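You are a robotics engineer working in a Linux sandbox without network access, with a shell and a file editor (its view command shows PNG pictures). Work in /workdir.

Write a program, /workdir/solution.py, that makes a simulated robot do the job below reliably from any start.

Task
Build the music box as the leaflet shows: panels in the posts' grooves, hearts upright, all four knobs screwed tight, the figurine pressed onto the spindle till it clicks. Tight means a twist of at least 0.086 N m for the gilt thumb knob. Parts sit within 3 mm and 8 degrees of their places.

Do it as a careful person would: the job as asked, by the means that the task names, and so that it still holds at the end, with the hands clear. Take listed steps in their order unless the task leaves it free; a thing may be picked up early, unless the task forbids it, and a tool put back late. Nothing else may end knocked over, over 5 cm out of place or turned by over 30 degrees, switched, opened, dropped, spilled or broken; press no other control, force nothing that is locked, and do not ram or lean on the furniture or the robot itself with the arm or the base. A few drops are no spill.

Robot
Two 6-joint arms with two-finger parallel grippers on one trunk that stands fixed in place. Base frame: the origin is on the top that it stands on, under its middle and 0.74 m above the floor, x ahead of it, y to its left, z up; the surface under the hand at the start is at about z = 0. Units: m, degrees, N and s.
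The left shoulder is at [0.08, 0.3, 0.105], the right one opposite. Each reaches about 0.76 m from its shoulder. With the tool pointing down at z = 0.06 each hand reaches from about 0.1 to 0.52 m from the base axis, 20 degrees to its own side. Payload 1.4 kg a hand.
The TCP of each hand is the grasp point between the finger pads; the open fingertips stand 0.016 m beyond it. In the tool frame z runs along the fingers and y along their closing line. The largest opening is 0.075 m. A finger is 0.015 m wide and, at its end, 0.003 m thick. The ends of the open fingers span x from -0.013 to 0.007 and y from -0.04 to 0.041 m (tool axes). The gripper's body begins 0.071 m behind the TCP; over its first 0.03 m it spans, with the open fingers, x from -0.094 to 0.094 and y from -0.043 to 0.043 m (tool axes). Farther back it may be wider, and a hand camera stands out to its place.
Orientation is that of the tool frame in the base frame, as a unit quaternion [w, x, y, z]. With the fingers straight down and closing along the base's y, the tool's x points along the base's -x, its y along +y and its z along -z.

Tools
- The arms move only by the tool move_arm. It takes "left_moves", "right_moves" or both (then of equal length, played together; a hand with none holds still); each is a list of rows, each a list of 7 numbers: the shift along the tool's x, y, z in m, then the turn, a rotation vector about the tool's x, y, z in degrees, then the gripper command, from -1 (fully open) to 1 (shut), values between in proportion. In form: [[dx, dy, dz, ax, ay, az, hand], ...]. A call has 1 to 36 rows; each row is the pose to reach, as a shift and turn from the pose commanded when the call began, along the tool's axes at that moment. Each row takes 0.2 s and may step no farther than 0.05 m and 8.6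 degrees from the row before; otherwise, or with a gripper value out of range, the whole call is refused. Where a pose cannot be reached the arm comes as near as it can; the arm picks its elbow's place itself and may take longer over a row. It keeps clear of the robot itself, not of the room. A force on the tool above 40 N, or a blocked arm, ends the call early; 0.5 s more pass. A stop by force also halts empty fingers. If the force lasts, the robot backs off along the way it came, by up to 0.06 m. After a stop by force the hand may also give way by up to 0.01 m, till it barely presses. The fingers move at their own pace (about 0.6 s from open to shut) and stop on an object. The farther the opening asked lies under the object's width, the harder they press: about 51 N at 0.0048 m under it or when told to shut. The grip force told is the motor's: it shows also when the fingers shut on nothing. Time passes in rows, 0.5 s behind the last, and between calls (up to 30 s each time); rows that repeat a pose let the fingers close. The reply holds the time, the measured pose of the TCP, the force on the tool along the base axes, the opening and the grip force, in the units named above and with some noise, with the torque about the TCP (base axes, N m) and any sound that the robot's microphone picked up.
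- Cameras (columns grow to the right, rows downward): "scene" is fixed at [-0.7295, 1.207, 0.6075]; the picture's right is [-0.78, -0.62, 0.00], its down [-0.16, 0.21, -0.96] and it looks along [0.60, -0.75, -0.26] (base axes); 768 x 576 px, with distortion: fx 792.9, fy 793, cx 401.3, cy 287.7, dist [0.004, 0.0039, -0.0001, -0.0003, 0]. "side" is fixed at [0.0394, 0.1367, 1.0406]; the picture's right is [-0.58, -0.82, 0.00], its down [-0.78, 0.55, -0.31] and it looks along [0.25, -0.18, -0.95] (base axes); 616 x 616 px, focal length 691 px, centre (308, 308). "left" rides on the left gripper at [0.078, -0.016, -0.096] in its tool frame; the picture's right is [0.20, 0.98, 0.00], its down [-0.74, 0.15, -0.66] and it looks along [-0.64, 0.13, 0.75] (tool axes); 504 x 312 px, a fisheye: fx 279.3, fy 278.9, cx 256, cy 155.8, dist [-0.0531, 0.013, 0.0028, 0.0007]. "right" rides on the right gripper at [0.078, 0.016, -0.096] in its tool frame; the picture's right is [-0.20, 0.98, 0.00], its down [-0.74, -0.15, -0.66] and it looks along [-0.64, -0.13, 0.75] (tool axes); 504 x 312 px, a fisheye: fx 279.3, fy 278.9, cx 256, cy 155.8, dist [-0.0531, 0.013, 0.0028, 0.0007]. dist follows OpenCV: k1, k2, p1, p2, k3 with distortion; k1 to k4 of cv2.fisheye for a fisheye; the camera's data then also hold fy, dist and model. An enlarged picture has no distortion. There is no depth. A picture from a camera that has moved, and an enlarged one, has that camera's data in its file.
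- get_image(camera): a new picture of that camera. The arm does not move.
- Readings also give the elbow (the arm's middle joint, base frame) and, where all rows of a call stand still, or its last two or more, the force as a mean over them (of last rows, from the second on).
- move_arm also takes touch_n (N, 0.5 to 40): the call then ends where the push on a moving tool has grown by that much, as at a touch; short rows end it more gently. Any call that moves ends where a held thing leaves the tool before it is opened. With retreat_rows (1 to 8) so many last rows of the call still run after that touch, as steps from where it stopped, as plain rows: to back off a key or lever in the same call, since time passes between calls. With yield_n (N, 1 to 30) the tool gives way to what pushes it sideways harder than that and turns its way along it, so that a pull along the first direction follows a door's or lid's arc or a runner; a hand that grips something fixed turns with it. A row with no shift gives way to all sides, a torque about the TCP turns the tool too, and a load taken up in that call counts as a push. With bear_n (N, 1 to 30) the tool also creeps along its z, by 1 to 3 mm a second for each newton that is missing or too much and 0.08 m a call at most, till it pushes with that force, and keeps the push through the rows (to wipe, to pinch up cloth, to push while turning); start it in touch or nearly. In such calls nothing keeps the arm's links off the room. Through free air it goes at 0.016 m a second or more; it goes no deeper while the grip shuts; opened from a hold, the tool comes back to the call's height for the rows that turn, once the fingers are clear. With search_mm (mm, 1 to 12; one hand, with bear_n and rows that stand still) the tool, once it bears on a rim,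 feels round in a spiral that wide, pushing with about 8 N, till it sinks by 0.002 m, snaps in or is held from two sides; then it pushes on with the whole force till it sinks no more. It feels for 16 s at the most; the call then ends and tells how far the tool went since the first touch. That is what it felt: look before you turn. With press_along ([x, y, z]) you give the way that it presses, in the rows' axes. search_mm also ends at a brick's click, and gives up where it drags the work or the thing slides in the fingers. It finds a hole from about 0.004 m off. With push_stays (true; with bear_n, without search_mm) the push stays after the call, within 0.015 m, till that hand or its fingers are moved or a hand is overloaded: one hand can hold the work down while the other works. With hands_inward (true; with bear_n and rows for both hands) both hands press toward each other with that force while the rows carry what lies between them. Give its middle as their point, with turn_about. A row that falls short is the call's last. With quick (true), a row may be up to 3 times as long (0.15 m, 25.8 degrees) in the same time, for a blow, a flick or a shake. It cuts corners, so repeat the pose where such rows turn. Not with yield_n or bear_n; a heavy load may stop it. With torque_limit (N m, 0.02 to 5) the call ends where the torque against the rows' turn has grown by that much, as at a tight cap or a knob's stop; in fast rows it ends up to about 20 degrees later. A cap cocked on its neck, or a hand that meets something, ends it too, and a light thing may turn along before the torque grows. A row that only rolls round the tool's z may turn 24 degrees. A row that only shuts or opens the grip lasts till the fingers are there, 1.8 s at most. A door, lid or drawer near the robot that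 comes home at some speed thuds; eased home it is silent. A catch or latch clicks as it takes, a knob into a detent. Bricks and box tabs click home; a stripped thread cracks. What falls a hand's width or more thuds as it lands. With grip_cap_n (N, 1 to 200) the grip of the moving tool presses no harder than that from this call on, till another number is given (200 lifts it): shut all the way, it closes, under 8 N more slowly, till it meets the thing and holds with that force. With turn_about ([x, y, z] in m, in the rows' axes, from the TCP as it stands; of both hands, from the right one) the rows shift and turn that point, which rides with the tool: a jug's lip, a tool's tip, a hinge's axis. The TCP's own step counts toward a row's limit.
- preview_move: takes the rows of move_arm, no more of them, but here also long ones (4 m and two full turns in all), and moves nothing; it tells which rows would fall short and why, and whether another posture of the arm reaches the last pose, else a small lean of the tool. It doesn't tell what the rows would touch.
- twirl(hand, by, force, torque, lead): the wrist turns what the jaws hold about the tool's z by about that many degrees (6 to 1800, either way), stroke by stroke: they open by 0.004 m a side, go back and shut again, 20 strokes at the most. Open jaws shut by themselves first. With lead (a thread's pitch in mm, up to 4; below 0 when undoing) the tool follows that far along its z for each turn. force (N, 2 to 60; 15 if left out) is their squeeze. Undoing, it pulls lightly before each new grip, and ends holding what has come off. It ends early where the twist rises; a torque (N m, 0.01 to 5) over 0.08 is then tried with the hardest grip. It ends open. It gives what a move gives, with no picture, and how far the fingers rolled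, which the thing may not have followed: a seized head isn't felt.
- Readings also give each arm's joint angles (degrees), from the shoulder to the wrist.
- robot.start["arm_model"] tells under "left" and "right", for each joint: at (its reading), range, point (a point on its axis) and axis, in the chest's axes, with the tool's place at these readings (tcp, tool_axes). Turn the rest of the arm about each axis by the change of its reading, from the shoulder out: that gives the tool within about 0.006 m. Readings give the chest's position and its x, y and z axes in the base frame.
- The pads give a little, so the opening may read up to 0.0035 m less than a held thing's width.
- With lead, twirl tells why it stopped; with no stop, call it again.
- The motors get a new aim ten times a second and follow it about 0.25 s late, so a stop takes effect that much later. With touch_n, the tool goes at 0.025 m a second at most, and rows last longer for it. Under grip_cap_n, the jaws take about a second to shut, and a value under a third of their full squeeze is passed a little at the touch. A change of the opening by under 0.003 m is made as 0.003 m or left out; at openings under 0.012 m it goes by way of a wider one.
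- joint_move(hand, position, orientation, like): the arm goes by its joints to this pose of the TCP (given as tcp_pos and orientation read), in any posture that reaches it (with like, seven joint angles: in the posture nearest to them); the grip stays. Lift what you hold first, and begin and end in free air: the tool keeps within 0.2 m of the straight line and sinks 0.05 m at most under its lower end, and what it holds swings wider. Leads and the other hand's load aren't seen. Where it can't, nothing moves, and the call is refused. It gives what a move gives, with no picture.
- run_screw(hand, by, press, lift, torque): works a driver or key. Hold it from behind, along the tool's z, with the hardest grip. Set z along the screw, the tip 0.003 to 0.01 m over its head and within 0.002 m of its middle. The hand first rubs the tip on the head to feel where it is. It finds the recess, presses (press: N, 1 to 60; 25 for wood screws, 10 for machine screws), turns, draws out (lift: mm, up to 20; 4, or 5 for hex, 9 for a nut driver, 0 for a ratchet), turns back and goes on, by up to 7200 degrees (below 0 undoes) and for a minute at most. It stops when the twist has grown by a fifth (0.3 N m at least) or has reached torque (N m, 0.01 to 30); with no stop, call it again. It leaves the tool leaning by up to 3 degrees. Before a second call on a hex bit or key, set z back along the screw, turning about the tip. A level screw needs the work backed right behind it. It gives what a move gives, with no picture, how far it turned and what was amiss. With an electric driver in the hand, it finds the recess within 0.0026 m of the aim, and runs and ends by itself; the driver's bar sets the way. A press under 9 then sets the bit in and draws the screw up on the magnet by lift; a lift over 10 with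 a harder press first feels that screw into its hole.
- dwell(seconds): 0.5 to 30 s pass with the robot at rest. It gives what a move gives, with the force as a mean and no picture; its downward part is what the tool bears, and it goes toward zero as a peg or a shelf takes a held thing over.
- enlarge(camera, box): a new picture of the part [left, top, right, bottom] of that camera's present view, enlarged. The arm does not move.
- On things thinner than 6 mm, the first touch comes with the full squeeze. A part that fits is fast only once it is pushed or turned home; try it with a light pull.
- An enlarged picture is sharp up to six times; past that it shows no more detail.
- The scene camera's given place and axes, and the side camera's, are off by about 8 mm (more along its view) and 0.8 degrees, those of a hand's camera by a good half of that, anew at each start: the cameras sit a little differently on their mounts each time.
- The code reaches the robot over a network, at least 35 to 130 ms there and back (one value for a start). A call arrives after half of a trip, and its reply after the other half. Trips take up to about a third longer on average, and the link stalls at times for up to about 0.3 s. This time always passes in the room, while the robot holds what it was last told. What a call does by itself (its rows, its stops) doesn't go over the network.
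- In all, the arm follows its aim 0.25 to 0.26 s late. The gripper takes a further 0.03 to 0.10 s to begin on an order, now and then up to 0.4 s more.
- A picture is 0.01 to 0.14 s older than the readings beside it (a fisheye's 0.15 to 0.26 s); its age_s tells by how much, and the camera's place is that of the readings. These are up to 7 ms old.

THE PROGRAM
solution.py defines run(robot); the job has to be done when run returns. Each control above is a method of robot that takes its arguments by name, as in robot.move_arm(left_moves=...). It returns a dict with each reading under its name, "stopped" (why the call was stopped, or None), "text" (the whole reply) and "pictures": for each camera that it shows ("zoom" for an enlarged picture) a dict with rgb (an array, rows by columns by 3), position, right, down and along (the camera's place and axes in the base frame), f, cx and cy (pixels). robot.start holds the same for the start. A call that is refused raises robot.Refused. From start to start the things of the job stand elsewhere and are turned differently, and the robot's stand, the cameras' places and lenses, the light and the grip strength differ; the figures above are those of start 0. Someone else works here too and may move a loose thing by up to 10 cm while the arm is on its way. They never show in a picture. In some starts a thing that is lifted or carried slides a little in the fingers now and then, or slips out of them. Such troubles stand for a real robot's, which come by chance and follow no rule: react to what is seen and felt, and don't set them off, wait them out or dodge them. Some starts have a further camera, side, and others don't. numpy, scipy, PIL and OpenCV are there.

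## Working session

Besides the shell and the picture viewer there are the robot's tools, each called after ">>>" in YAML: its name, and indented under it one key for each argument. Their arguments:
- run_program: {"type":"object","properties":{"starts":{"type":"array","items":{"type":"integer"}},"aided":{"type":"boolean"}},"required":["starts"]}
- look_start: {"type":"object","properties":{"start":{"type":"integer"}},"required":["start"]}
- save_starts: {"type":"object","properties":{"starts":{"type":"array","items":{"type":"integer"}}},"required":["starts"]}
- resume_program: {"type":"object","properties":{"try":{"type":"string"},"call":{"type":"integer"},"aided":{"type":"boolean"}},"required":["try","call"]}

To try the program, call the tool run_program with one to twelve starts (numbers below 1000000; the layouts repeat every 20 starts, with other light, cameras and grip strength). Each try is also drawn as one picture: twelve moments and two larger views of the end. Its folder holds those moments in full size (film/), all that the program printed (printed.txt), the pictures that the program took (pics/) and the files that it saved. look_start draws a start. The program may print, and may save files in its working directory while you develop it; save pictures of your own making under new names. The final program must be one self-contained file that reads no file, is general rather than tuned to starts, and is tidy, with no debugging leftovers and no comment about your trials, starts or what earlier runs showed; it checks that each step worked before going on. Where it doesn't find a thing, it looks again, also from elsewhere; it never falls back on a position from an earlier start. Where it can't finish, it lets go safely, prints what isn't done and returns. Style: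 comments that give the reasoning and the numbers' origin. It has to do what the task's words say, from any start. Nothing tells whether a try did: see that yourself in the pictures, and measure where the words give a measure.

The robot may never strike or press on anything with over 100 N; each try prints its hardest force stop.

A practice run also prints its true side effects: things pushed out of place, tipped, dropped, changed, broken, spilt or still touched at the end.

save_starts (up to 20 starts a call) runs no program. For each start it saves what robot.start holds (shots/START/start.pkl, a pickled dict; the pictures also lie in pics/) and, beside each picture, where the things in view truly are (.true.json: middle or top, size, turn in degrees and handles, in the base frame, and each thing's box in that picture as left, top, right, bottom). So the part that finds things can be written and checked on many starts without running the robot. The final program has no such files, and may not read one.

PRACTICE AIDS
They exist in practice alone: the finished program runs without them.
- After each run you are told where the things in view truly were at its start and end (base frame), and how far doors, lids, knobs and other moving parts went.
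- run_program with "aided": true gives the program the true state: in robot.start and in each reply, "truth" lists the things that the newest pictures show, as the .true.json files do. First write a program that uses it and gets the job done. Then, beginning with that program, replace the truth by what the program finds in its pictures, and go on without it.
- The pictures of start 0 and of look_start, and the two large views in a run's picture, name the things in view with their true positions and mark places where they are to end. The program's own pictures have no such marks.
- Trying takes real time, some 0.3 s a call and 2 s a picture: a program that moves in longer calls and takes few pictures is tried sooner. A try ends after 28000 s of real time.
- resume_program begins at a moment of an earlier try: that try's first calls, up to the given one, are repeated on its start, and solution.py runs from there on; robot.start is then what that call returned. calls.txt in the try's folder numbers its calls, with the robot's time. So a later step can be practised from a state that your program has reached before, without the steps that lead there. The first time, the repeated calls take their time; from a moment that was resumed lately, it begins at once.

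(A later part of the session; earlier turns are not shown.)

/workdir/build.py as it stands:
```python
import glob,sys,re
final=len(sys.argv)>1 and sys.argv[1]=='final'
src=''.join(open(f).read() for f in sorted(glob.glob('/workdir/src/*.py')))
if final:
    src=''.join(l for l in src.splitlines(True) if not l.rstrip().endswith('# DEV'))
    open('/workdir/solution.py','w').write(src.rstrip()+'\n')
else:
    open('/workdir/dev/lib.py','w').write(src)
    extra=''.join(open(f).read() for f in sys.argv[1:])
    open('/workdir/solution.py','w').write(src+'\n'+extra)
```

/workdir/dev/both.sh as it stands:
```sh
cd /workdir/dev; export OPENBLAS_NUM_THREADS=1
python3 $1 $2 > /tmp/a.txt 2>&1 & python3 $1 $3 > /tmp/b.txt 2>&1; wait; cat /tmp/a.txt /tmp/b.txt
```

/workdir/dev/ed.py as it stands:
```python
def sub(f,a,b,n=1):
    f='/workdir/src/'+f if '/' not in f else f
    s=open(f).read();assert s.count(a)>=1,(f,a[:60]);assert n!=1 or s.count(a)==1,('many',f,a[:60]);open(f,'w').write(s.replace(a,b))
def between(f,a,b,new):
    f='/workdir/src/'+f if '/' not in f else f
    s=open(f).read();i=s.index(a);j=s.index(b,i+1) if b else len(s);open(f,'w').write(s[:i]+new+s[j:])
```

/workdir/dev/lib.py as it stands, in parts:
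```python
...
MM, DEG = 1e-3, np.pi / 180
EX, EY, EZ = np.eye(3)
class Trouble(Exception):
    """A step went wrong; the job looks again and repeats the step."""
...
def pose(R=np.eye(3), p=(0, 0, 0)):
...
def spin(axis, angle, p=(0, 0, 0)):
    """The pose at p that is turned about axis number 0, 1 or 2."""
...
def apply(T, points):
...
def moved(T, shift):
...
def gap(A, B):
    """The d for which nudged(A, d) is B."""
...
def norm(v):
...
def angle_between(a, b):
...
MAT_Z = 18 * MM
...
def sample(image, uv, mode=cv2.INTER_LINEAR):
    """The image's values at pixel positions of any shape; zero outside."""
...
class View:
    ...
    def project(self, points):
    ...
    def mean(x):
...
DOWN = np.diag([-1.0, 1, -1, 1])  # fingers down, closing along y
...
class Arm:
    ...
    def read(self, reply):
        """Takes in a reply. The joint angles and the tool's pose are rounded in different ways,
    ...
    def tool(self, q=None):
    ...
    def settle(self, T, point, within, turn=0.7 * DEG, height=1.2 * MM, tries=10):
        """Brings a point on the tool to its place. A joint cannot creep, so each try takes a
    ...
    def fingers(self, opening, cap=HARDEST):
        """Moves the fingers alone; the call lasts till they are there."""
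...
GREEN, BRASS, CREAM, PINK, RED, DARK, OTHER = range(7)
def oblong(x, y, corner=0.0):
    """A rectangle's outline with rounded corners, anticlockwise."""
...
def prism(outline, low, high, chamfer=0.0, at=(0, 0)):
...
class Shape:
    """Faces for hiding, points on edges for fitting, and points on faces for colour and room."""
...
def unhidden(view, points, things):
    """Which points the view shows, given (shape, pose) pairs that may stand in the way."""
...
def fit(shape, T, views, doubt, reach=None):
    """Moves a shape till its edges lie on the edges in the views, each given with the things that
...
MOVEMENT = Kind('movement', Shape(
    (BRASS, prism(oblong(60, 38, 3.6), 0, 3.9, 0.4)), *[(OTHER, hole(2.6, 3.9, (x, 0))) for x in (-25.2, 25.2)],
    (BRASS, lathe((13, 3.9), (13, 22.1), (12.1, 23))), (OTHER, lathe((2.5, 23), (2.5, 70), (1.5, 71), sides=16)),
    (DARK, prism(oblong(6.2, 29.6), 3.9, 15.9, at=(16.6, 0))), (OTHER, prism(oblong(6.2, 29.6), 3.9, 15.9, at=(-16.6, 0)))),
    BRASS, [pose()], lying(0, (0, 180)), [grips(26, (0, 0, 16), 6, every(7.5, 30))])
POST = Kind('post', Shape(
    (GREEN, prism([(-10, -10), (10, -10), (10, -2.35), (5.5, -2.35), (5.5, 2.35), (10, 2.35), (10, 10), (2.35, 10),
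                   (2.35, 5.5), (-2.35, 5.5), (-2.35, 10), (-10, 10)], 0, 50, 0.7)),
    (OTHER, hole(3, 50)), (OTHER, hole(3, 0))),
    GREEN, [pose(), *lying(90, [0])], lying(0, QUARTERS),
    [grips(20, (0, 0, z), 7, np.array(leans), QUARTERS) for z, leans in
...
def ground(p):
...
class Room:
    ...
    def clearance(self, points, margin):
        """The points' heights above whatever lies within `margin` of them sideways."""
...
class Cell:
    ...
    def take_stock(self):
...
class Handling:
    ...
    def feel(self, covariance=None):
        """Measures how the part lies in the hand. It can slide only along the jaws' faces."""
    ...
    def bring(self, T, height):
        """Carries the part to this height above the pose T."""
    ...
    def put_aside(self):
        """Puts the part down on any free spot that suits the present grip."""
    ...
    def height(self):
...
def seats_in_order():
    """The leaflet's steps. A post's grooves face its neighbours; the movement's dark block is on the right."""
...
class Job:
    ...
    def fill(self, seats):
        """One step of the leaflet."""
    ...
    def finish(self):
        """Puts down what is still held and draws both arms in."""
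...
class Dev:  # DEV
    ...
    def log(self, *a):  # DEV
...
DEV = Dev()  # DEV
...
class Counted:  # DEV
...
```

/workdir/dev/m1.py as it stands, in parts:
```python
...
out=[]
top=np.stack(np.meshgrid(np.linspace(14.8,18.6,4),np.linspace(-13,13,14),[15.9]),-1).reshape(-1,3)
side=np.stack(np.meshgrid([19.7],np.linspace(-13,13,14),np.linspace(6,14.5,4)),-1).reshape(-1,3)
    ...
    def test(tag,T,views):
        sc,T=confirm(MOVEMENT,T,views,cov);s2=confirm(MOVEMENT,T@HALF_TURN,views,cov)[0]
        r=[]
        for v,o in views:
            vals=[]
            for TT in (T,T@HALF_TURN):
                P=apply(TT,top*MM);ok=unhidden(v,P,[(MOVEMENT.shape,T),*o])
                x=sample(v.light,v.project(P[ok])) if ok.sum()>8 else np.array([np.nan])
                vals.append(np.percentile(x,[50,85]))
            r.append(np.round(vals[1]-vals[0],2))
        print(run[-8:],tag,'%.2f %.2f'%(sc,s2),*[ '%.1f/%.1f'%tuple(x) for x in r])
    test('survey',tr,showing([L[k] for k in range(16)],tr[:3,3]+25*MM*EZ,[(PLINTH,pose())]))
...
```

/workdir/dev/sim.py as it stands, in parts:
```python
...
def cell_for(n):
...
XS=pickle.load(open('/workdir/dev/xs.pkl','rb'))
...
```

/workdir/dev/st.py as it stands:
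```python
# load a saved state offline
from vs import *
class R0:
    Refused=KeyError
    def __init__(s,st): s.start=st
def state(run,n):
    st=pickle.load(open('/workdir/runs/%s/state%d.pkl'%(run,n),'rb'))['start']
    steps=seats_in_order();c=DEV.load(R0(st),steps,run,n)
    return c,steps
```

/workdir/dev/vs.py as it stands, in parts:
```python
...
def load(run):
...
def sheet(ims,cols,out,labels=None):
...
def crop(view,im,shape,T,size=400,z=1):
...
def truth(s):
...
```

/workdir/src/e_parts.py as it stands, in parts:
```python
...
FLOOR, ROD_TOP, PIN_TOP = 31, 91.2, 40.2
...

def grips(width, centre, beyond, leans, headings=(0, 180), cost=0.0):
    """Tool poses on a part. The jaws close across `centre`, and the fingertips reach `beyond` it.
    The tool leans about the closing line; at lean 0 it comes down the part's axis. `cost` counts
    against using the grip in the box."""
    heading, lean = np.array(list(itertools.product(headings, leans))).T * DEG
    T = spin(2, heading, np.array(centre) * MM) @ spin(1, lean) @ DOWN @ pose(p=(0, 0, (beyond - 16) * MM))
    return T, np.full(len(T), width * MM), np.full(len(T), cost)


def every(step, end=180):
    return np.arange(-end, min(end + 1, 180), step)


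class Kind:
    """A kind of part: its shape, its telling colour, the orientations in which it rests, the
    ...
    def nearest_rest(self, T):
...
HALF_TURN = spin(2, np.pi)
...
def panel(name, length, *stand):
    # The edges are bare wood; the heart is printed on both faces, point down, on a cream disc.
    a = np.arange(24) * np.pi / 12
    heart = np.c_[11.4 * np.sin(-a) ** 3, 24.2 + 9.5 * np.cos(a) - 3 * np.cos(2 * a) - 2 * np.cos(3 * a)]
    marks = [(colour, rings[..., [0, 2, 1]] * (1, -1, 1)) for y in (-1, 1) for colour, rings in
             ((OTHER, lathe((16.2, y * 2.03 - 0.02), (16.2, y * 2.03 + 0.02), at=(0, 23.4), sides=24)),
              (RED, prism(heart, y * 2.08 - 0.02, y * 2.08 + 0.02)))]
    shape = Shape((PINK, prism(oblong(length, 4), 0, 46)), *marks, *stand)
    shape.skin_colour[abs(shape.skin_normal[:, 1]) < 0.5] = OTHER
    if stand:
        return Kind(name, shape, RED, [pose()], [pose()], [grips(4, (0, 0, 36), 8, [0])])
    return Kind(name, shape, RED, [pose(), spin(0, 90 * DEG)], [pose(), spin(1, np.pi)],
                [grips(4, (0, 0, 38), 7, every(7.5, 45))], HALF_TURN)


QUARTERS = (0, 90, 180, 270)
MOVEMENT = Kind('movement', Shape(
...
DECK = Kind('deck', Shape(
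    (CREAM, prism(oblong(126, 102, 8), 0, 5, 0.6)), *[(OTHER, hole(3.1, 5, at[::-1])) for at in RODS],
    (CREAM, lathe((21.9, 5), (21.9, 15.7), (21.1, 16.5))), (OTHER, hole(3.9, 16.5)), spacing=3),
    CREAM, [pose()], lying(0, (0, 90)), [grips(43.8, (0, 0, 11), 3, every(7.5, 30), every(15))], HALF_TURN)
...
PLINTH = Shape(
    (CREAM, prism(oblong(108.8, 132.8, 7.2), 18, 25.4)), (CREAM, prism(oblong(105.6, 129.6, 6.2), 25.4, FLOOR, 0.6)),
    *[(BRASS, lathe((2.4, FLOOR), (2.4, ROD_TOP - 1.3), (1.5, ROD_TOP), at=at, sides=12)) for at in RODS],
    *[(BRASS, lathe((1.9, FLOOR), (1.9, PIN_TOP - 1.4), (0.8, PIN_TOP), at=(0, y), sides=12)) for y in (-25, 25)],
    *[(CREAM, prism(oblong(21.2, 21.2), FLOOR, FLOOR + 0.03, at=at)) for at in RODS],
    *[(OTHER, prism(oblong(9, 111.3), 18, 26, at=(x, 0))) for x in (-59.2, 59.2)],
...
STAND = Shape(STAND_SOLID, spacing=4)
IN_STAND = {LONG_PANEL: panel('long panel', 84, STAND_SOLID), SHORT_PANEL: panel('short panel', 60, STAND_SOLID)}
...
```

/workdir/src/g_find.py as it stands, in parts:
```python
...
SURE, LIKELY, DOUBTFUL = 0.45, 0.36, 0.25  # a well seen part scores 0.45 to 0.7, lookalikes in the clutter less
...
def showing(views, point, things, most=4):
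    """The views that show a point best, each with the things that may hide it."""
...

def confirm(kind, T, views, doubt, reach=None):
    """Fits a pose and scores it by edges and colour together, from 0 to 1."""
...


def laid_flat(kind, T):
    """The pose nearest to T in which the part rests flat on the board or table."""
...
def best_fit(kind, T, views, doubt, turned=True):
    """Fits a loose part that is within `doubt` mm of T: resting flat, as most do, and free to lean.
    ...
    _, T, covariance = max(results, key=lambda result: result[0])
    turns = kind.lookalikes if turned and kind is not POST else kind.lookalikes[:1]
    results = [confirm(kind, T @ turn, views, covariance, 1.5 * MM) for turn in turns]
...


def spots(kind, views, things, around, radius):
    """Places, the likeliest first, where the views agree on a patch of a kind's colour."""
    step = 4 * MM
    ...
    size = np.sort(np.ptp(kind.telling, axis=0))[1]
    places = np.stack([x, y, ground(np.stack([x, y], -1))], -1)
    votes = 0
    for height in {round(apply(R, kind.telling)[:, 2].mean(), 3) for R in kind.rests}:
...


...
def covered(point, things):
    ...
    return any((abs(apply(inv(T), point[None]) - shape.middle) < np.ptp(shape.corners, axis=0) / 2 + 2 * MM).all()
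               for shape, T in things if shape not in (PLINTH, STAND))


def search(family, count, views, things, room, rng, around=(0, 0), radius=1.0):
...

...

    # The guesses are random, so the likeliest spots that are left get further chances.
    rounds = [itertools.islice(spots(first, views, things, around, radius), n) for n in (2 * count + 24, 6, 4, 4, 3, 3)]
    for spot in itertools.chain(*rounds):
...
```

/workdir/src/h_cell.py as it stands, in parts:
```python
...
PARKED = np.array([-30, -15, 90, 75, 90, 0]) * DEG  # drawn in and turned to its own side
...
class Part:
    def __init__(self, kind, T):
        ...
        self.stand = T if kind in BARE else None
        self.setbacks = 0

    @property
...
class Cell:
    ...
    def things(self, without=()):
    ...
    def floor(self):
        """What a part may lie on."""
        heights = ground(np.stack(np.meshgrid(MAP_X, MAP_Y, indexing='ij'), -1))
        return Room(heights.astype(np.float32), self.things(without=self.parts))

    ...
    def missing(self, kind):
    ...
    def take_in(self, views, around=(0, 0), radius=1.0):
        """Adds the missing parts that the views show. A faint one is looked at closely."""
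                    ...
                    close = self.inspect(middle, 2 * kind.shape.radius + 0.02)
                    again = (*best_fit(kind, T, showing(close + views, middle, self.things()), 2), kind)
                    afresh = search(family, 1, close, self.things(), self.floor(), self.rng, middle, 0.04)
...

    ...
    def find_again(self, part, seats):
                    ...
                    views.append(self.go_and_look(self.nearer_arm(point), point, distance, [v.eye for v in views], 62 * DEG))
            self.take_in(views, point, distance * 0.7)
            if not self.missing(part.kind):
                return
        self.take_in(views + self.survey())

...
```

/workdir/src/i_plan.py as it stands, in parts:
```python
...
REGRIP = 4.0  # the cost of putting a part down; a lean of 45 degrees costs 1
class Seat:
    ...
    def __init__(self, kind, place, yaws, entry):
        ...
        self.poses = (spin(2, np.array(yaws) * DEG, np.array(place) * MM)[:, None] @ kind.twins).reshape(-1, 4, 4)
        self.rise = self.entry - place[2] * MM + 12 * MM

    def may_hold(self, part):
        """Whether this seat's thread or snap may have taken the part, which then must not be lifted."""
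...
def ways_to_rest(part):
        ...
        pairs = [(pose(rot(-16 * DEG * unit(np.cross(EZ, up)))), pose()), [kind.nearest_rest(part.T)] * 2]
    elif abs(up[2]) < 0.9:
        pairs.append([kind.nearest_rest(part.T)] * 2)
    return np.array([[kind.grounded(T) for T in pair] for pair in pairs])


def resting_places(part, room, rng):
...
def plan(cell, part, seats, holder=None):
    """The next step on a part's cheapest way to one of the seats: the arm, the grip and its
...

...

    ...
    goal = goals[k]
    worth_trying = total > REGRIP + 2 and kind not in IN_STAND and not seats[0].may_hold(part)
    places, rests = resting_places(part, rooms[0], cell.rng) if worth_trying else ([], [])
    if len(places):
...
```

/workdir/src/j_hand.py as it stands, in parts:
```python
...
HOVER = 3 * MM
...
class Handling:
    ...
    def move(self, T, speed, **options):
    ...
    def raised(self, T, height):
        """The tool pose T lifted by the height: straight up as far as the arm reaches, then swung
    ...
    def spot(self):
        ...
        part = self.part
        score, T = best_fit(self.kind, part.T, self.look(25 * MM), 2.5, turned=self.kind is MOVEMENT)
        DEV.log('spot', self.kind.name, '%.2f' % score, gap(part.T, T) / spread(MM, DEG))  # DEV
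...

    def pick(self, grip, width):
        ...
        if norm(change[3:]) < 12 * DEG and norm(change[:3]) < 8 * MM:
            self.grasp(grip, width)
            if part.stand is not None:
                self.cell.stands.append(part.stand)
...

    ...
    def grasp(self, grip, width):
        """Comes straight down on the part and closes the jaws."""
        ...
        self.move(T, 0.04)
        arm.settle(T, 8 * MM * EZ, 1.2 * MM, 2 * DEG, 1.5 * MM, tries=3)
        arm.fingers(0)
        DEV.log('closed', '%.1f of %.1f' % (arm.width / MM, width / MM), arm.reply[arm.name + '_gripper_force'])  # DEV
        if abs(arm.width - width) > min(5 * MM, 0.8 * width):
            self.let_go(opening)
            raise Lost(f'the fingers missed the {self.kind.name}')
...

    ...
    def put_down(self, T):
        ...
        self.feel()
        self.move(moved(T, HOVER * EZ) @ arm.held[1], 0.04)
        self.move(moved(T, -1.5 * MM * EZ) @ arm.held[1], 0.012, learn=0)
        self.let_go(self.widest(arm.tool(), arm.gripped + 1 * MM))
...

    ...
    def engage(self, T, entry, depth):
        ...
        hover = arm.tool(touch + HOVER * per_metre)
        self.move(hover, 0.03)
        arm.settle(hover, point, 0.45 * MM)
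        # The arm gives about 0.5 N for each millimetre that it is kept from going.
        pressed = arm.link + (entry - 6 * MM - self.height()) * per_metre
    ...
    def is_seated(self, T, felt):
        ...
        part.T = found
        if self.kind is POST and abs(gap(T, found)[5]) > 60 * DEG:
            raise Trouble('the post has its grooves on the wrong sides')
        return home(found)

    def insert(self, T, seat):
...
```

```bash
cd /workdir/dev; python3 - <<'E'
from st import *
ims=[];lab=[]
for run,k,seat in [('026_start0',27,1),('027_start24',16,0),('027_start24',21,1),('027_start25',20,1),('027_start30',20,1),('030_start50',20,1),('030_start36',20,0),('026_start1',20,0),('030_start45',21,0),('030_start45',22,0),('030_start45',23,0),('030_start45',24,0)]:
    n=int(run.split('start')[1]);v=load(run)[k]
    T=seats_in_order()[0][0].poses[0] if seat else [moved(spin(2,yaw*DEG),p-35.5*MM*EZ) for kk,p,yaw,tilt in truth(n) if kk is MOVEMENT][0]
    ims.append(crop(v,v.rgb,Shape((0,prism(oblong(50,38),0,23))),T,300));lab.append(run[-4:]+' %d'%k)
sheet(ims,4,'a.png',lab)
E
```

```text
(no output)
```

View /workdir/v/a.png

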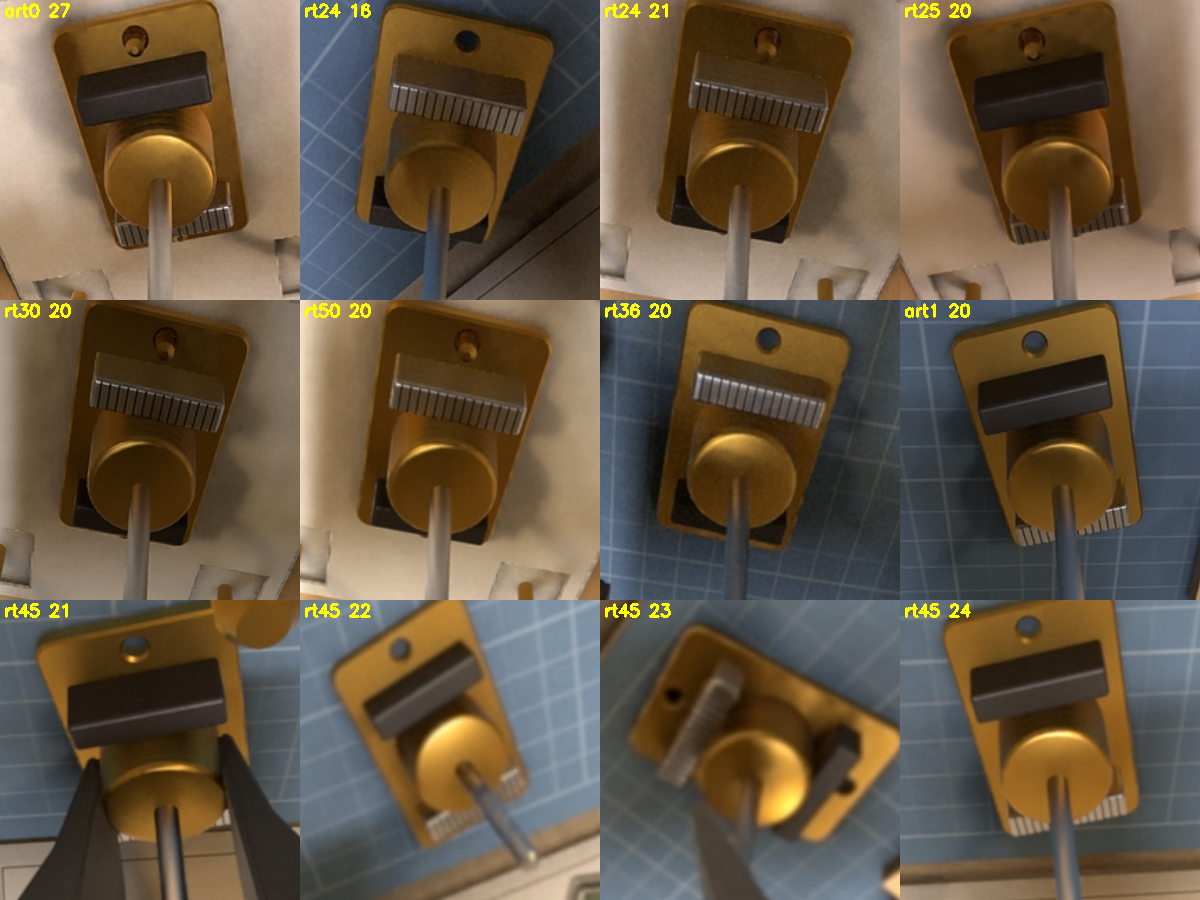

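```bash
cd /workdir/dev; python3 - <<'E'
s=open('m1.py').read()
s=s.replace("""                P=apply(TT,top*MM);ok=unhidden(v,P,[(MOVEMENT.shape,T),*o])
                x=sample(v.light,v.project(P[ok])) if ok.sum()>8 else np.array([np.nan])
                vals.append(np.percentile(x,[50,85]))
            r.append(np.round(vals[1]-vals[0],2))
        print(run[-8:],tag,'%.2f %.2f'%(sc,s2),*[ '%.1f/%.1f'%tuple(x) for x in r])""","""                P=apply(TT,top*MM);ok=unhidden(v,P,[(MOVEMENT.shape,T),*o]).all(0)
                x=sample(v.light,v.project(P)).mean(0);ok=ok[:-8]&ok[4:-4]&ok[8:]
                d=abs(x[:-8]-2*x[4:-4]+x[8:])[ok]
                vals+=[np.median(d) if len(d)>5 else np.nan,ok.mean()]
            r.append(vals+[v.f/norm(v.eye-T[:3,3])/1000])
        print(run[-8:],tag,*[ '%.2f(%.1f)/%.2f(%.1f)@%.1f'%tuple(x) for x in r])""")
s=s.replace("top=np.stack(np.meshgrid(np.linspace(14.8,18.6,4),np.linspace(-13,13,14),[15.9]),-1).reshape(-1,3)","top=np.stack(np.broadcast_arrays(np.c_[np.linspace(15.3,18,4)],np.arange(-13,13.1,.25),15.9),-1)")
open('m2.py','w').write(s)
E
sh both.sh m2.py "030_start36 030_start45 030_start46 030_start50 026_start0" "026_start1 027_start24 027_start25 027_start26 027_start30"
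```

```text
_start36 survey nan(0.0)/0.35(1.0)@1.2 0.01(1.0)/0.08(1.0)@1.1 0.02(0.4)/0.01(1.0)@0.9 0.01(1.0)/nan(0.0)@0.8
_start36 spot20 0.04(0.4)/0.60(1.0)@2.6
_start36 seen26 0.07(0.4)/0.45(1.0)@2.6
_start45 survey 0.01(1.0)/0.27(0.2)@1.1 0.01(1.0)/0.11(1.0)@1.1
_start45 spot20 0.01(1.0)/0.36(0.2)@2.6
_start45 spot24 0.01(1.0)/0.38(0.2)@2.6
_start45 spot25 0.01(1.0)/0.37(0.2)@2.6
_start45 seen29 0.02(1.0)/0.32(0.2)@2.6
_start46 survey 0.02(1.0)/0.24(1.0)@1.4 0.01(1.0)/0.08(1.0)@1.2 0.01(1.0)/0.01(1.0)@0.9 0.01(1.0)/0.02(0.3)@0.9
_start46 spot16 0.03(0.4)/0.38(1.0)@2.6
_start46 seen20 0.05(0.4)/0.38(1.0)@2.6
_start50 survey 0.01(1.0)/0.24(1.0)@1.1 0.01(0.4)/0.13(1.0)@1.1 0.02(0.1)/0.24(1.0)@0.9 0.01(1.0)/0.11(0.2)@0.9
_start50 spot16 0.03(0.2)/0.57(1.0)@2.7
_start50 seen20 0.03(0.2)/0.50(1.0)@2.6
6_start0 survey 0.01(1.0)/0.13(1.0)@1.2 0.03(0.8)/0.11(1.0)@1.1 0.02(1.0)/nan(0.0)@0.8 nan(0.0)/0.27(0.3)@1.0
6_start0 spot20 0.02(1.0)/0.62(0.2)@2.7
6_start0 spot23 0.03(0.4)/nan(0.0)@1.7
6_start0 seen27 0.03(1.0)/0.61(0.4)@2.6
6_start1 survey 0.01(1.0)/0.65(0.6)@1.3 0.01(1.0)/0.26(1.0)@1.1 0.02(1.0)/0.05(0.2)@0.8 0.02(0.4)/0.22(0.2)@0.8
6_start1 spot20 0.01(1.0)/0.60(0.3)@2.6
6_start1 seen24 0.02(1.0)/0.68(0.3)@2.6
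_start24 survey 0.01(1.0)/0.20(0.6)@1.3 0.01(0.7)/0.36(1.0)@1.1 0.05(0.2)/0.03(0.8)@0.7 0.05(0.4)/0.03(1.0)@0.7
_start24 spot16 0.04(0.2)/0.56(1.0)@2.7
_start24 spot17 0.08(0.2)/0.56(1.0)@2.7
_start24 seen21 0.10(0.2)/0.60(1.0)@2.6
_start25 survey 0.01(1.0)/0.50(1.0)@1.1 0.02(1.0)/0.13(0.5)@1.1 0.01(1.0)/0.01(0.3)@0.7
_start25 spot16 0.01(1.0)/0.64(0.2)@2.8
_start25 seen20 0.01(1.0)/0.59(0.2)@2.7
_start26 survey 0.01(1.0)/0.63(1.0)@1.4 0.02(0.5)/0.21(1.0)@1.0 0.01(1.0)/0.02(0.4)@0.9 0.01(1.0)/0.39(0.1)@1.2
_start26 spot16 0.05(0.3)/0.61(1.0)@2.7
_start26 seen20 0.03(0.3)/0.69(1.0)@2.7
_start30 survey 0.01(0.4)/0.50(1.0)@1.1 0.01(1.0)/0.61(0.3)@1.0 nan(0.0)/0.10(1.0)@0.9 0.01(1.0)/0.03(0.6)@0.8
_start30 spot16 0.03(0.2)/0.91(1.0)@2.6
_start30 seen20 0.04(0.3)/0.71(1.0)@2.5
```

```bash
cd /workdir; python3 - <<'E'
import sys;sys.path.insert(0,'dev')
from ed import *
between('g_find.py','def confirm(','    own = [','''def comb_turns(T, views):
    """Whether a movement lies half a turn from the pose T. The comb mirrors its surroundings and may
    be as dark as the block, but its teeth, 2 mm apart, make its top three times as rough or more."""
    top = np.stack(np.broadcast_arrays(np.c_[np.linspace(-18, -15.3, 4)], np.arange(-13, 13.1, 0.25), 15.9), -1) * MM
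    toothed = np.zeros(2)
    for (view, others), (k, turned) in itertools.product(views, enumerate(T @ MOVEMENT.lookalikes)):
        strips = apply(turned, top)
        shown = unhidden(view, strips, [(MOVEMENT.shape, T), *others]).all(0)
        shown = shown[:-8] & shown[4:-4] & shown[8:]
        if shown.any():
            profile = sample(view.light, view.project(strips)).mean(0)
            roughness = np.median(abs(profile[:-8] - 2 * profile[4:-4] + profile[8:])[shown])
            resolved = np.clip(view.f / norm(view.eye - T[:3, 3]) * MM - 1, 0, 1)  # from 1 to 2 pixels per mm
            toothed[k] += shown.mean() * np.clip(roughness / 0.15 - 1, -resolved, 1)
    return int(toothed[1] > toothed[0] + 0.1)


FINE_MARKS = {POST: groove_turns, MOVEMENT: comb_turns}


def confirm(kind, T, views, doubt, reach=None):
    """Fits a pose and scores it by edges and colour together, from 0 to 1."""
    T, edges = fit(kind.shape, T, views, doubt, reach)
    if kind in FINE_MARKS and edges > DOUBTFUL and (turns := FINE_MARKS[kind](T, views)):
        T, edges = fit(kind.shape, T @ kind.lookalikes[turns], views, doubt, 1.5 * MM)
''')
sub('g_find.py','if turned and kind is not POST else','if turned and kind not in FINE_MARKS else')
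sub('j_hand.py','turned=self.kind is MOVEMENT','turned=False')
sub('j_hand.py','''        if self.kind is POST and abs(gap(T, found)[5]) > 60 * DEG:
            raise Trouble('the post has its grooves on the wrong sides')
''','''        if self.kind in FINE_MARKS and abs(gap(T, found)[5]) > 60 * DEG:
            raise Trouble(f'the {self.kind.name} is in the wrong way round')
''')
E
python3 build.py; awk '/plan short panel/{c++} c>=2' runs/030_start45/log.txt | head -40 | grep -v plinth | cut -c1-140
```

```text
[84] == plan short panel left 0.5 seat lean 22 > 23 t=670
[85] wide 0.46
[85] feel 0.49 [ 1.2  0.  -0.5 -0.1  0.9 -0.2]
[86] grooves [ 29.7  -0.2 -30.5   0.2]
[86] not settled [-5.9  1.9 -8.5 -0.   0.4 -0.6]
[86] engage: sank -10.8 off [-5.9  2.3  0.2  0.6 -0.6] [-4.5  5.   8.8]
[87] wide 0.42
[87] feel 0.50 [ 0.2 -0.  -0.5 -0.1 -0.1 -0. ]
[88] grooves [ 30.   -0.3 -30.5   0.4]
[88] not settled [-5.6  2.4 -8.4 -0.1  0.8 -0.5]
[88] engage: sank -11.0 off [-5.6  3.  -0.1  0.9 -0.4] [-3.9  5.9  8.8]
[89] wide 0.44
[89] feel 0.52 [-0.7 -0.1 -0.2 -0.  -0.9  0.2]
[90] grooves [ 29.9  -0.1 -30.5   0.4]
[90] not settled [-5.7  1.9 -8.9 -0.8  1.1 -0.4]
[90] engage: sank -11.5 off [-6.2  2.4 -0.5  1.3 -0.4] [-4.8  5.8 10.2]
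[91] feel 0.46 [-1.  -0.1 -0.1  0.  -1.1  0.2]
[92] grooves [ 30.   -0.1 -30.5   0.5]
[92] not settled [-5.8  2.9 -9.7 -0.3  1.6 -0.2]
[92] engage: sank -6.1 off [-6.1  4.6 -0.6  1.1 -0.1] [-2.3  3.3  2.1]
[93] wide 0.44
[93] feel 0.51 [-3.5 -0.1  0.2  0.2 -3.3  0.4]
[94] grooves [ 30.6  -0.1 -30.5   0.3]
[94] not settled [ 2.9 -1.3  0.4 -0.8 -0.6  0.3]
[94] engage: sank -1.7 off [ 2.9 -1.2 -0.5 -0.4  0.3] [-4.   3.5  3.1]
[94] engage: sank -1.3 off [ 2.9 -1.4 -0.8 -0.7  0.5] [-1.4  2.   2.9]
[94] engage: sank -1.1 off [ 3.  -2.3 -1.  -0.6  0.7] [-0.2  1.   7. ]
[94] engage: sank -1.7 off [ 2.9 -4.1 -1.3 -0.4  0.8] [ 2.2 -2.5  4. ]
[95] wide 0.44
[95] feel 0.52 [-0.5 -0.   0.3 -0.  -1.1  0.2]
[96] grooves [-30.5  -0.   30.6   0.4]
[96] settled after 3 [-0.4 -0.   0.6 -0.1  0.3  0.6]
[96] engage: sank -1.8 off [-0.5  0.1  0.1  0.5  0.6] [-4.   4.3  1.2]
[96] engage: sank -1.4 off [-0.7 -0.   0.   0.5  0.6] [-4.3  4.8  2.8]
```

```bash
cd /workdir; python3 - <<'E'
import sys;sys.path.insert(0,'dev')
from ed import *
# --- panels: line up above the rods
sub('i_plan.py',"        self.rise = self.entry - place[2] * MM + 12 * MM\n","""        # The part is lined up this high over its place: a panel above the rods that flank its way.
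        self.rise = ((ROD_TOP + 7 if kind in IN_STAND else entry + 12) - place[2]) * MM
""")
sub('j_hand.py',"""        self.move(hover, 0.03)
        arm.settle(hover, point, 0.45 * MM)
""","""        arm.settle(self.raised(hover, arm.tool()[2, 3] - hover[2, 3]), point, 1.5 * MM, 2 * DEG, 3 * MM, tries=3)
        self.move(hover, 0.03)
        if not arm.settle(hover, point, 0.45 * MM):
            arm.bias = np.zeros(6)  # what it learnt while it was held back would mislead it
""")
# --- floor
sub('h_cell.py',"self.things(without=self.parts))","self.things())")
sub('g_find.py',"def spots(kind, views, things, around, radius):","def spots(kind, views, things, floor, around, radius):")
sub('g_find.py',"    places = np.stack([x, y, ground(np.stack([x, y], -1))], -1)\n","    places = np.stack([x, y, -floor.clearance(np.stack([x, y, 0 * x], -1), 0)], -1)\n")
sub('g_find.py',"spots(first, views, things, around, radius)","spots(first, views, things, room, around, radius)")
sub('g_find.py',"if shape not in (PLINTH, STAND))","if shape not in (PLINTH, STAND, DECK.shape))")
# --- where it was taken from
sub('h_cell.py',"        self.setbacks = 0\n","        self.taken_from, self.setbacks = T, 0\n")
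sub('h_cell.py',"""            self.take_in(views, point, distance * 0.7)
            if not self.missing(part.kind):
""","""            # What slips early in a lift drops back to where it was, perhaps into its stand's slot.
            score, T = best_fit(part.kind, part.taken_from, showing(views, part.taken_from[:3, 3], self.things()), 3)
            if score > SURE:
                self.parts.append(Part(part.kind, T))
            self.take_in(views, point, distance * 0.7)
            if not self.missing(part.kind):
""")
sub('j_hand.py',"            self.grasp(grip, width)\n            if part.stand","            part.taken_from = part.T\n            self.grasp(grip, width)\n            if part.stand")
# --- flat panels
between('e_parts.py','def grips(','def every','''def grips(width, centre, beyond, leans, headings=(0, 180), cost=0.0, axes=pose()):
    """Tool poses on a part. The jaws close across `centre`, and the fingertips reach `beyond` it.
    The tool leans about the closing line; at lean 0 it comes down the z of `axes`. `cost` counts
    against using the grip in the box."""
    heading, lean = np.array(list(itertools.product(headings, leans))).T * DEG
    T = axes @ spin(2, heading, np.array(centre) * MM) @ spin(1, lean) @ DOWN @ pose(p=(0, 0, (beyond - 16) * MM))
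    return T, np.full(len(T), width * MM), np.full(len(T), cost)


''')
between('e_parts.py',"    return Kind(name, shape, RED, [pose(), spin(0, 90 * DEG)]",'QUARTERS =','''    # One that has fallen flat is pinched by its edges, with the fingertips just over the board, and
    # stood on its foot or, being too long for the jaws, first on its end.
    edgewise = [(46, length / 2, spin(1, side * 90 * DEG, (0, 0, 23 * MM))) for side in (1, -1)] + [(length, 46, pose())]
    pinches = [grips(width, (0, 0, top - 8), beyond, (lean, -lean), (90, 270), np.inf, axes)
               for width, top, axes in edgewise if width < 70 for lean, beyond in ((50, -3.4), (90, 1.3))]
    return Kind(name, shape, RED, [pose(), spin(0, 90 * DEG), spin(1, 90 * DEG)], [pose(), spin(1, np.pi)],
                [grips(4, (0, 0, 38), 7, every(7.5, 45)), *pinches], HALF_TURN)


''')
sub('i_plan.py',"""    elif abs(up[2]) < 0.9:
        pairs.append([kind.nearest_rest(part.T)] * 2)
""","""    elif abs(up[2]) < 0.9:
        pairs.append([kind.nearest_rest(part.T)] * 2)
        if kind in IN_STAND:
            pairs += [[spin(1, side * 90 * DEG)] * 2 for side in (1, -1)]
""")
sub('i_plan.py',"    worth_trying = total > REGRIP + 2 and kind not in IN_STAND and not seats[0].may_hold(part)\n","""    # A panel topples easily on the board, so it is put there only if there is no other way.
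    worth_trying = total > (100 if kind in IN_STAND else REGRIP + 2) and not seats[0].may_hold(part)
""")
sub('j_hand.py',"""        self.move(moved(T, HOVER * EZ) @ arm.held[1], 0.04)
""","""        hover = moved(T, HOVER * EZ) @ arm.held[1]
        self.move(hover, 0.04)
        if self.kind in IN_STAND:  # on its end it topples at 3 degrees
            arm.settle(hover, np.zeros(3), 3 * MM, 0.5 * DEG, 1.5 * MM, tries=5)
""")
sub('j_hand.py',"""        arm.settle(T, 8 * MM * EZ, 1.2 * MM, 2 * DEG, 1.5 * MM, tries=3)
        arm.fingers(0)
""","""        arm.settle(T, 8 * MM * EZ, 1.2 * MM, 2 * DEG, 1.5 * MM, tries=3)
        if self.kind in IN_STAND and width > 4 * MM:  # for so thin an edge the fingertips go down onto the board
            self.move(moved(T, -2.5 * MM * EZ), 0.01, learn=0)
        arm.fingers(0)
""")
E
python3 build.py; cd dev; cat > p2.py <<'E'
from sim import *
for n in map(int,sys.argv[1:]):
    c=cell_for(n%20);rng=np.random.default_rng(n);line='%d'%n;t=time.time()
    for a in c.arms:
        x=XS[rng.integers(len(XS))].copy();x[:3]+=a.x[:3];a.x=x;a.link=PARKED.copy()
    G=seats_in_order()
    for g in G[:2]:
        for s,p in zip(g,[p for p in c.parts if p.kind is g[0].kind]): p.T=s.poses[0];p.seat=s;s.part=p
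    for g in G[2:4]:
        kind=g[0].kind;part=[p for p in c.parts if p.kind is kind][0];line+=' |'+kind.name[0]
        while 1:
            T=spin(2,rng.uniform(-3,3),(rng.uniform(-.11,.11),rng.uniform(.1,.25),MAT_Z))@kind.rests[1]
            if c.floor().clearance(apply(T,kind.shape.corners),.012).min()>-.001: break
        part.T=T
        for k in range(5):
            try:
                arm,gr,w,T,s=plan(c,part,g)
                lean=lambda P:angle_between((P@gr)[:3,2],-EZ)/DEG
                line+=' %s%d:%d>%d'%(arm.name[0].upper(),w/MM,lean(part.T),lean(T))
            except Trouble: line+=' FAIL';break
            part.T=T if s else laid_flat(kind,T)
            if s: break
        part.T=g[0].poses[0]
    print(line,'%.0fs'%(time.time()-t),flush=True)
E
sh both.sh p2.py "0 1 2 3 4 5" "6 7 8 9 12 16"
```

```text
0 |l L46:0>0 R46:40>50 L4:52>37 |s L46:0>0 L60:40>50 R4:7>7 3s
1 |l L46:0>0 L46:40>50 R4:52>37 |s L46:0>0 L60:40>50 L4:14>14 3s
2 |l L46:40>50 R4:52>37 |s L46:0>0 L60:39>50 R4:7>7 2s
3 |l L46:0>0 R46:40>50 L4:52>37 |s L46:40>49 L4:52>37 2s
4 |l FAIL |s L46:40>50 L4:52>37 1s
5 |l L46:0>0 L46:40>50 R4:52>37 |s L46:40>49 L4:52>37 2s
6 |l L46:0>0 L46:40>50 R4:52>37 |s L46:0>0 L60:40>50 L4:14>14 3s
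7 |l R46:0>0 R46:40>50 R4:52>37 |s R46:0>0 R60:40>50 R4:14>14 3s
8 |l L46:0>0 L46:40>50 R4:52>37 |s L46:0>0 R60:40>50 R4:14>14 3s
9 |l L46:0>0 L46:40>50 R4:52>37 |s R60:0>0 R60:40>50 R4:14>14 3s
12 |l L46:0>0 L46:40>50 L4:52>37 |s L46:0>0 L60:40>50 L4:14>14 3s
16 |l L46:0>0 L46:40>50 R4:52>37 |s R60:40>50 R4:14>14 2s
```

```bash
cd /workdir; cat > dev/x22.py <<'E'
def run(robot):
    DEV.on, robot = True, Counted(robot)
    job = Job(robot); job.cell.take_stock()
    todo = []
    def slip(h):
        DEV.log('#### drop', h.height() / MM); h.arm.fingers(14 * MM); h.arm.fingers(0); raise Trouble('slipped')
    lift, insert = Handling.lift, Handling.insert
    def lift2(h):
        lift(h)
        if h.arm.held and todo and todo[0] == 'lift': todo.pop(); slip(h)
    def insert2(h, T, seat):
        if todo:
            todo.pop(); h.bring(moved(h.part.T, (0, -0.12, 0)), 0.05); slip(h)
        DEV.log('#### would insert'); h.feel()
        h.put_aside(); h.part.seat, seat.part = seat, h.part
    Handling.lift, Handling.insert = lift2, insert2
    for seats in job.steps[2:4]:
        for seat, how in zip(seats, ('way', 'lift')):
            todo[:] = [how]
            print(seat.kind.name, how, job.fill([seat]))
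            if job.busy: job.finish(); job.busy = None
    job.finish()
E
python3 build.py dev/x22.py
```

```text
(no output)
```

>>> run_program:
  starts: [2,9]

```text
start 2: the program ran to its end; ended at 818 s after 304 calls; force stops 0; side effects: none; picture: runs/031_start2/film.png
truly, at the start (base frame, m): musical movement middle [0.368, 0.098, 0.054], turned -108.0 degrees; grooved corner post middle [0.268, 0.05, 0.043], turned 93.0 degrees; grooved corner post middle [0.392, -0.161, 0.043], turned -91.0 degrees; grooved corner post middle [0.143, -0.062, 0.043], turned -148.0 degrees; grooved corner post middle [0.152, 0.058, 0.043], turned -113.0 degrees; long striped panel middle [0.37, 0.24, 0.041], turned -90.0 degrees; long striped panel middle [0.31, 0.24, 0.041], turned -90.0 degrees; short striped panel middle [0.25, 0.24, 0.041], turned -90.0 degrees; short striped panel middle [0.19, 0.24, 0.041], turned -90.0 degrees; music box deck middle [0.335, -0.295, 0.027], turned -90.0 degrees; gilt thumb knob middle [0.22, -0.22, 0.028], turned -90.0 degrees; gilt thumb knob middle [0.22, -0.275, 0.028], turned -90.0 degrees; gilt thumb knob middle [0.22, -0.33, 0.028], turned -90.0 degrees; gilt thumb knob middle [0.22, -0.385, 0.028], turned -90.0 degrees; turntable figurine middle [0.285, -0.41, 0.034], turned -46.0 degrees; pink baby t-shirt middle [0.218, 0.476, 0.034], its own corners (two of the hem, then the upper outer ends) [[0.17, 0.437, 0.002], [0.201, 0.454, 0.002], [0.298, 0.425, 0.006], [0.181, 0.566, 0.001]], the middle of its top edge [0.298, 0.519, 0.008], 23% lying open
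truly, at the end (base frame, m): musical movement middle [0.368, 0.098, 0.054], turned -108.0 degrees; grooved corner post middle [0.268, 0.05, 0.043], turned 93.0 degrees; grooved corner post middle [0.392, -0.161, 0.043], turned -91.0 degrees; grooved corner post middle [0.143, -0.062, 0.043], turned -148.0 degrees; grooved corner post middle [0.152, 0.058, 0.043], turned -112.0 degrees; long striped panel middle [0.407, 0.133, 0.022], turned -29.0 degrees; long striped panel middle [0.223, 0.085, 0.02], turned 0.0 degrees; short striped panel middle [0.372, -0.421, 0.02], turned 60.0 degrees; short striped panel middle [0.209, -0.168, 0.02], turned -105.0 degrees; music box deck middle [0.335, -0.295, 0.027], turned -90.0 degrees; gilt thumb knob middle [0.22, -0.22, 0.028], turned -90.0 degrees; gilt thumb knob middle [0.22, -0.275, 0.028], turned -90.0 degrees; gilt thumb knob middle [0.22, -0.33, 0.028], turned -90.0 degrees; gilt thumb knob middle [0.22, -0.385, 0.028], turned -90.0 degrees; turntable figurine middle [0.285, -0.41, 0.034], turned -46.0 degrees; pink baby t-shirt middle [0.218, 0.476, 0.034], its own corners (two of the hem, then the upper outer ends) [[0.17, 0.437, 0.002], [0.201, 0.454, 0.002], [0.298, 0.425, 0.006], [0.181, 0.566, 0.001]], the middle of its top edge [0.298, 0.519, 0.008], 23% lying open
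Setback: slipped
long panel way True
Setback: no grip on the long panel leads to its place
Setback: no grip on the long panel leads to its place
Setback: no grip on the long panel leads to its place
Setback: no grip on the long panel leads to its place
Setback: no grip on the long panel leads to its place
Setback: no grip on the long panel leads to its place
Setback: no grip on the long panel leads to its place
long panel lift False
Setback: slipped
short panel way True
Setback: slipped
Setback: no grip on the short panel leads to its place
Setback: the short panel is not seen where it was
short panel lift True

start 9: the program ran to its end; ended at 911 s after 349 calls; force stops 0; side effects: none; picture: runs/031_start9/film.png
truly, at the start (base frame, m): musical movement middle [0.399, 0.12, 0.054], turned -117.0 degrees; grooved corner post middle [0.297, 0.032, 0.043], turned 97.0 degrees; grooved corner post middle [0.409, -0.162, 0.043], turned 84.0 degrees; grooved corner post middle [0.167, -0.114, 0.025], turned -14.0 degrees; grooved corner post middle [0.145, 0.043, 0.025], turned -5.0 degrees; long striped panel middle [0.42, 0.24, 0.041], turned -90.0 degrees; long striped panel middle [0.36, 0.24, 0.041], turned -90.0 degrees; short striped panel middle [0.3, 0.24, 0.041], turned -90.0 degrees; short striped panel middle [0.24, 0.24, 0.041], turned -90.0 degrees; music box deck middle [0.427, -0.294, 0.027], turned 22.0 degrees; gilt thumb knob middle [0.27, -0.22, 0.028], turned -90.0 degrees; gilt thumb knob middle [0.27, -0.275, 0.028], turned -90.0 degrees; gilt thumb knob middle [0.27, -0.33, 0.028], turned -90.0 degrees; gilt thumb knob middle [0.27, -0.385, 0.028], turned -90.0 degrees; turntable figurine middle [0.299, -0.467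, 0.034], turned 24.0 degrees; pink baby t-shirt middle [0.268, 0.476, 0.034], its own corners (two of the hem, then the upper outer ends) [[0.22, 0.437, 0.002], [0.251, 0.454, 0.002], [0.348, 0.425, 0.006], [0.231, 0.566, 0.001]], the middle of its top edge [0.348, 0.519, 0.008], 23% lying open
truly, at the end (base frame, m): musical movement middle [0.455, 0.168, 0.054], turned -113.0 degrees; grooved corner post middle [0.297, 0.032, 0.043], turned 97.0 degrees; grooved corner post middle [0.409, -0.162, 0.043], turned 84.0 degrees; grooved corner post middle [0.167, -0.114, 0.025], turned -14.0 degrees; grooved corner post middle [0.145, 0.043, 0.025], turned -5.0 degrees; long striped panel middle [0.371, 0.098, 0.02], turned 1.0 degrees; long striped panel middle [0.255, 0.131, 0.02], turned 0.0 degrees; short striped panel middle [0.437, -0.406, 0.02], turned -106.0 degrees; short striped panel middle [0.211, 0.137, 0.024], turned -98.0 degrees; music box deck middle [0.427, -0.294, 0.027], turned 22.0 degrees; gilt thumb knob middle [0.27, -0.22, 0.028], turned -90.0 degrees; gilt thumb knob middle [0.27, -0.275, 0.028], turned -90.0 degrees; gilt thumb knob middle [0.27, -0.33, 0.028], turned -90.0 degrees; gilt thumb knob middle [0.27, -0.385, 0.028], turned -90.0 degrees; turntable figurine middle [0.299, -0.467, 0.034], turned 24.0 degrees; pink baby t-shirt middle [0.268, 0.476, 0.034], its own corners (two of the hem, then the upper outer ends) [[0.22, 0.437, 0.002], [0.251, 0.454, 0.002], [0.348, 0.425, 0.006], [0.231, 0.566, 0.001]], the middle of its top edge [0.348, 0.519, 0.008], 23% lying open
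Setback: slipped
long panel way True
Setback: slipped
Setback: no grip on the long panel leads to its place
Setback: no grip on the long panel leads to its place
Setback: no grip on the long panel leads to its place
Setback: no grip on the long panel leads to its place
Setback: no grip on the long panel leads to its place
Setback: no grip on the long panel leads to its place
long panel lift False
Setback: slipped
short panel way True
Setback: no grip on the short panel leads to its place
Setback: no grip on the short panel leads to its place
Setback: slipped
Setback: the short panel is not seen where it was
Setback: no grip on the short panel leads to its place
Setback: no grip on the short panel leads to its place
Setback: no grip on the short panel leads to its place
short panel lift False
```

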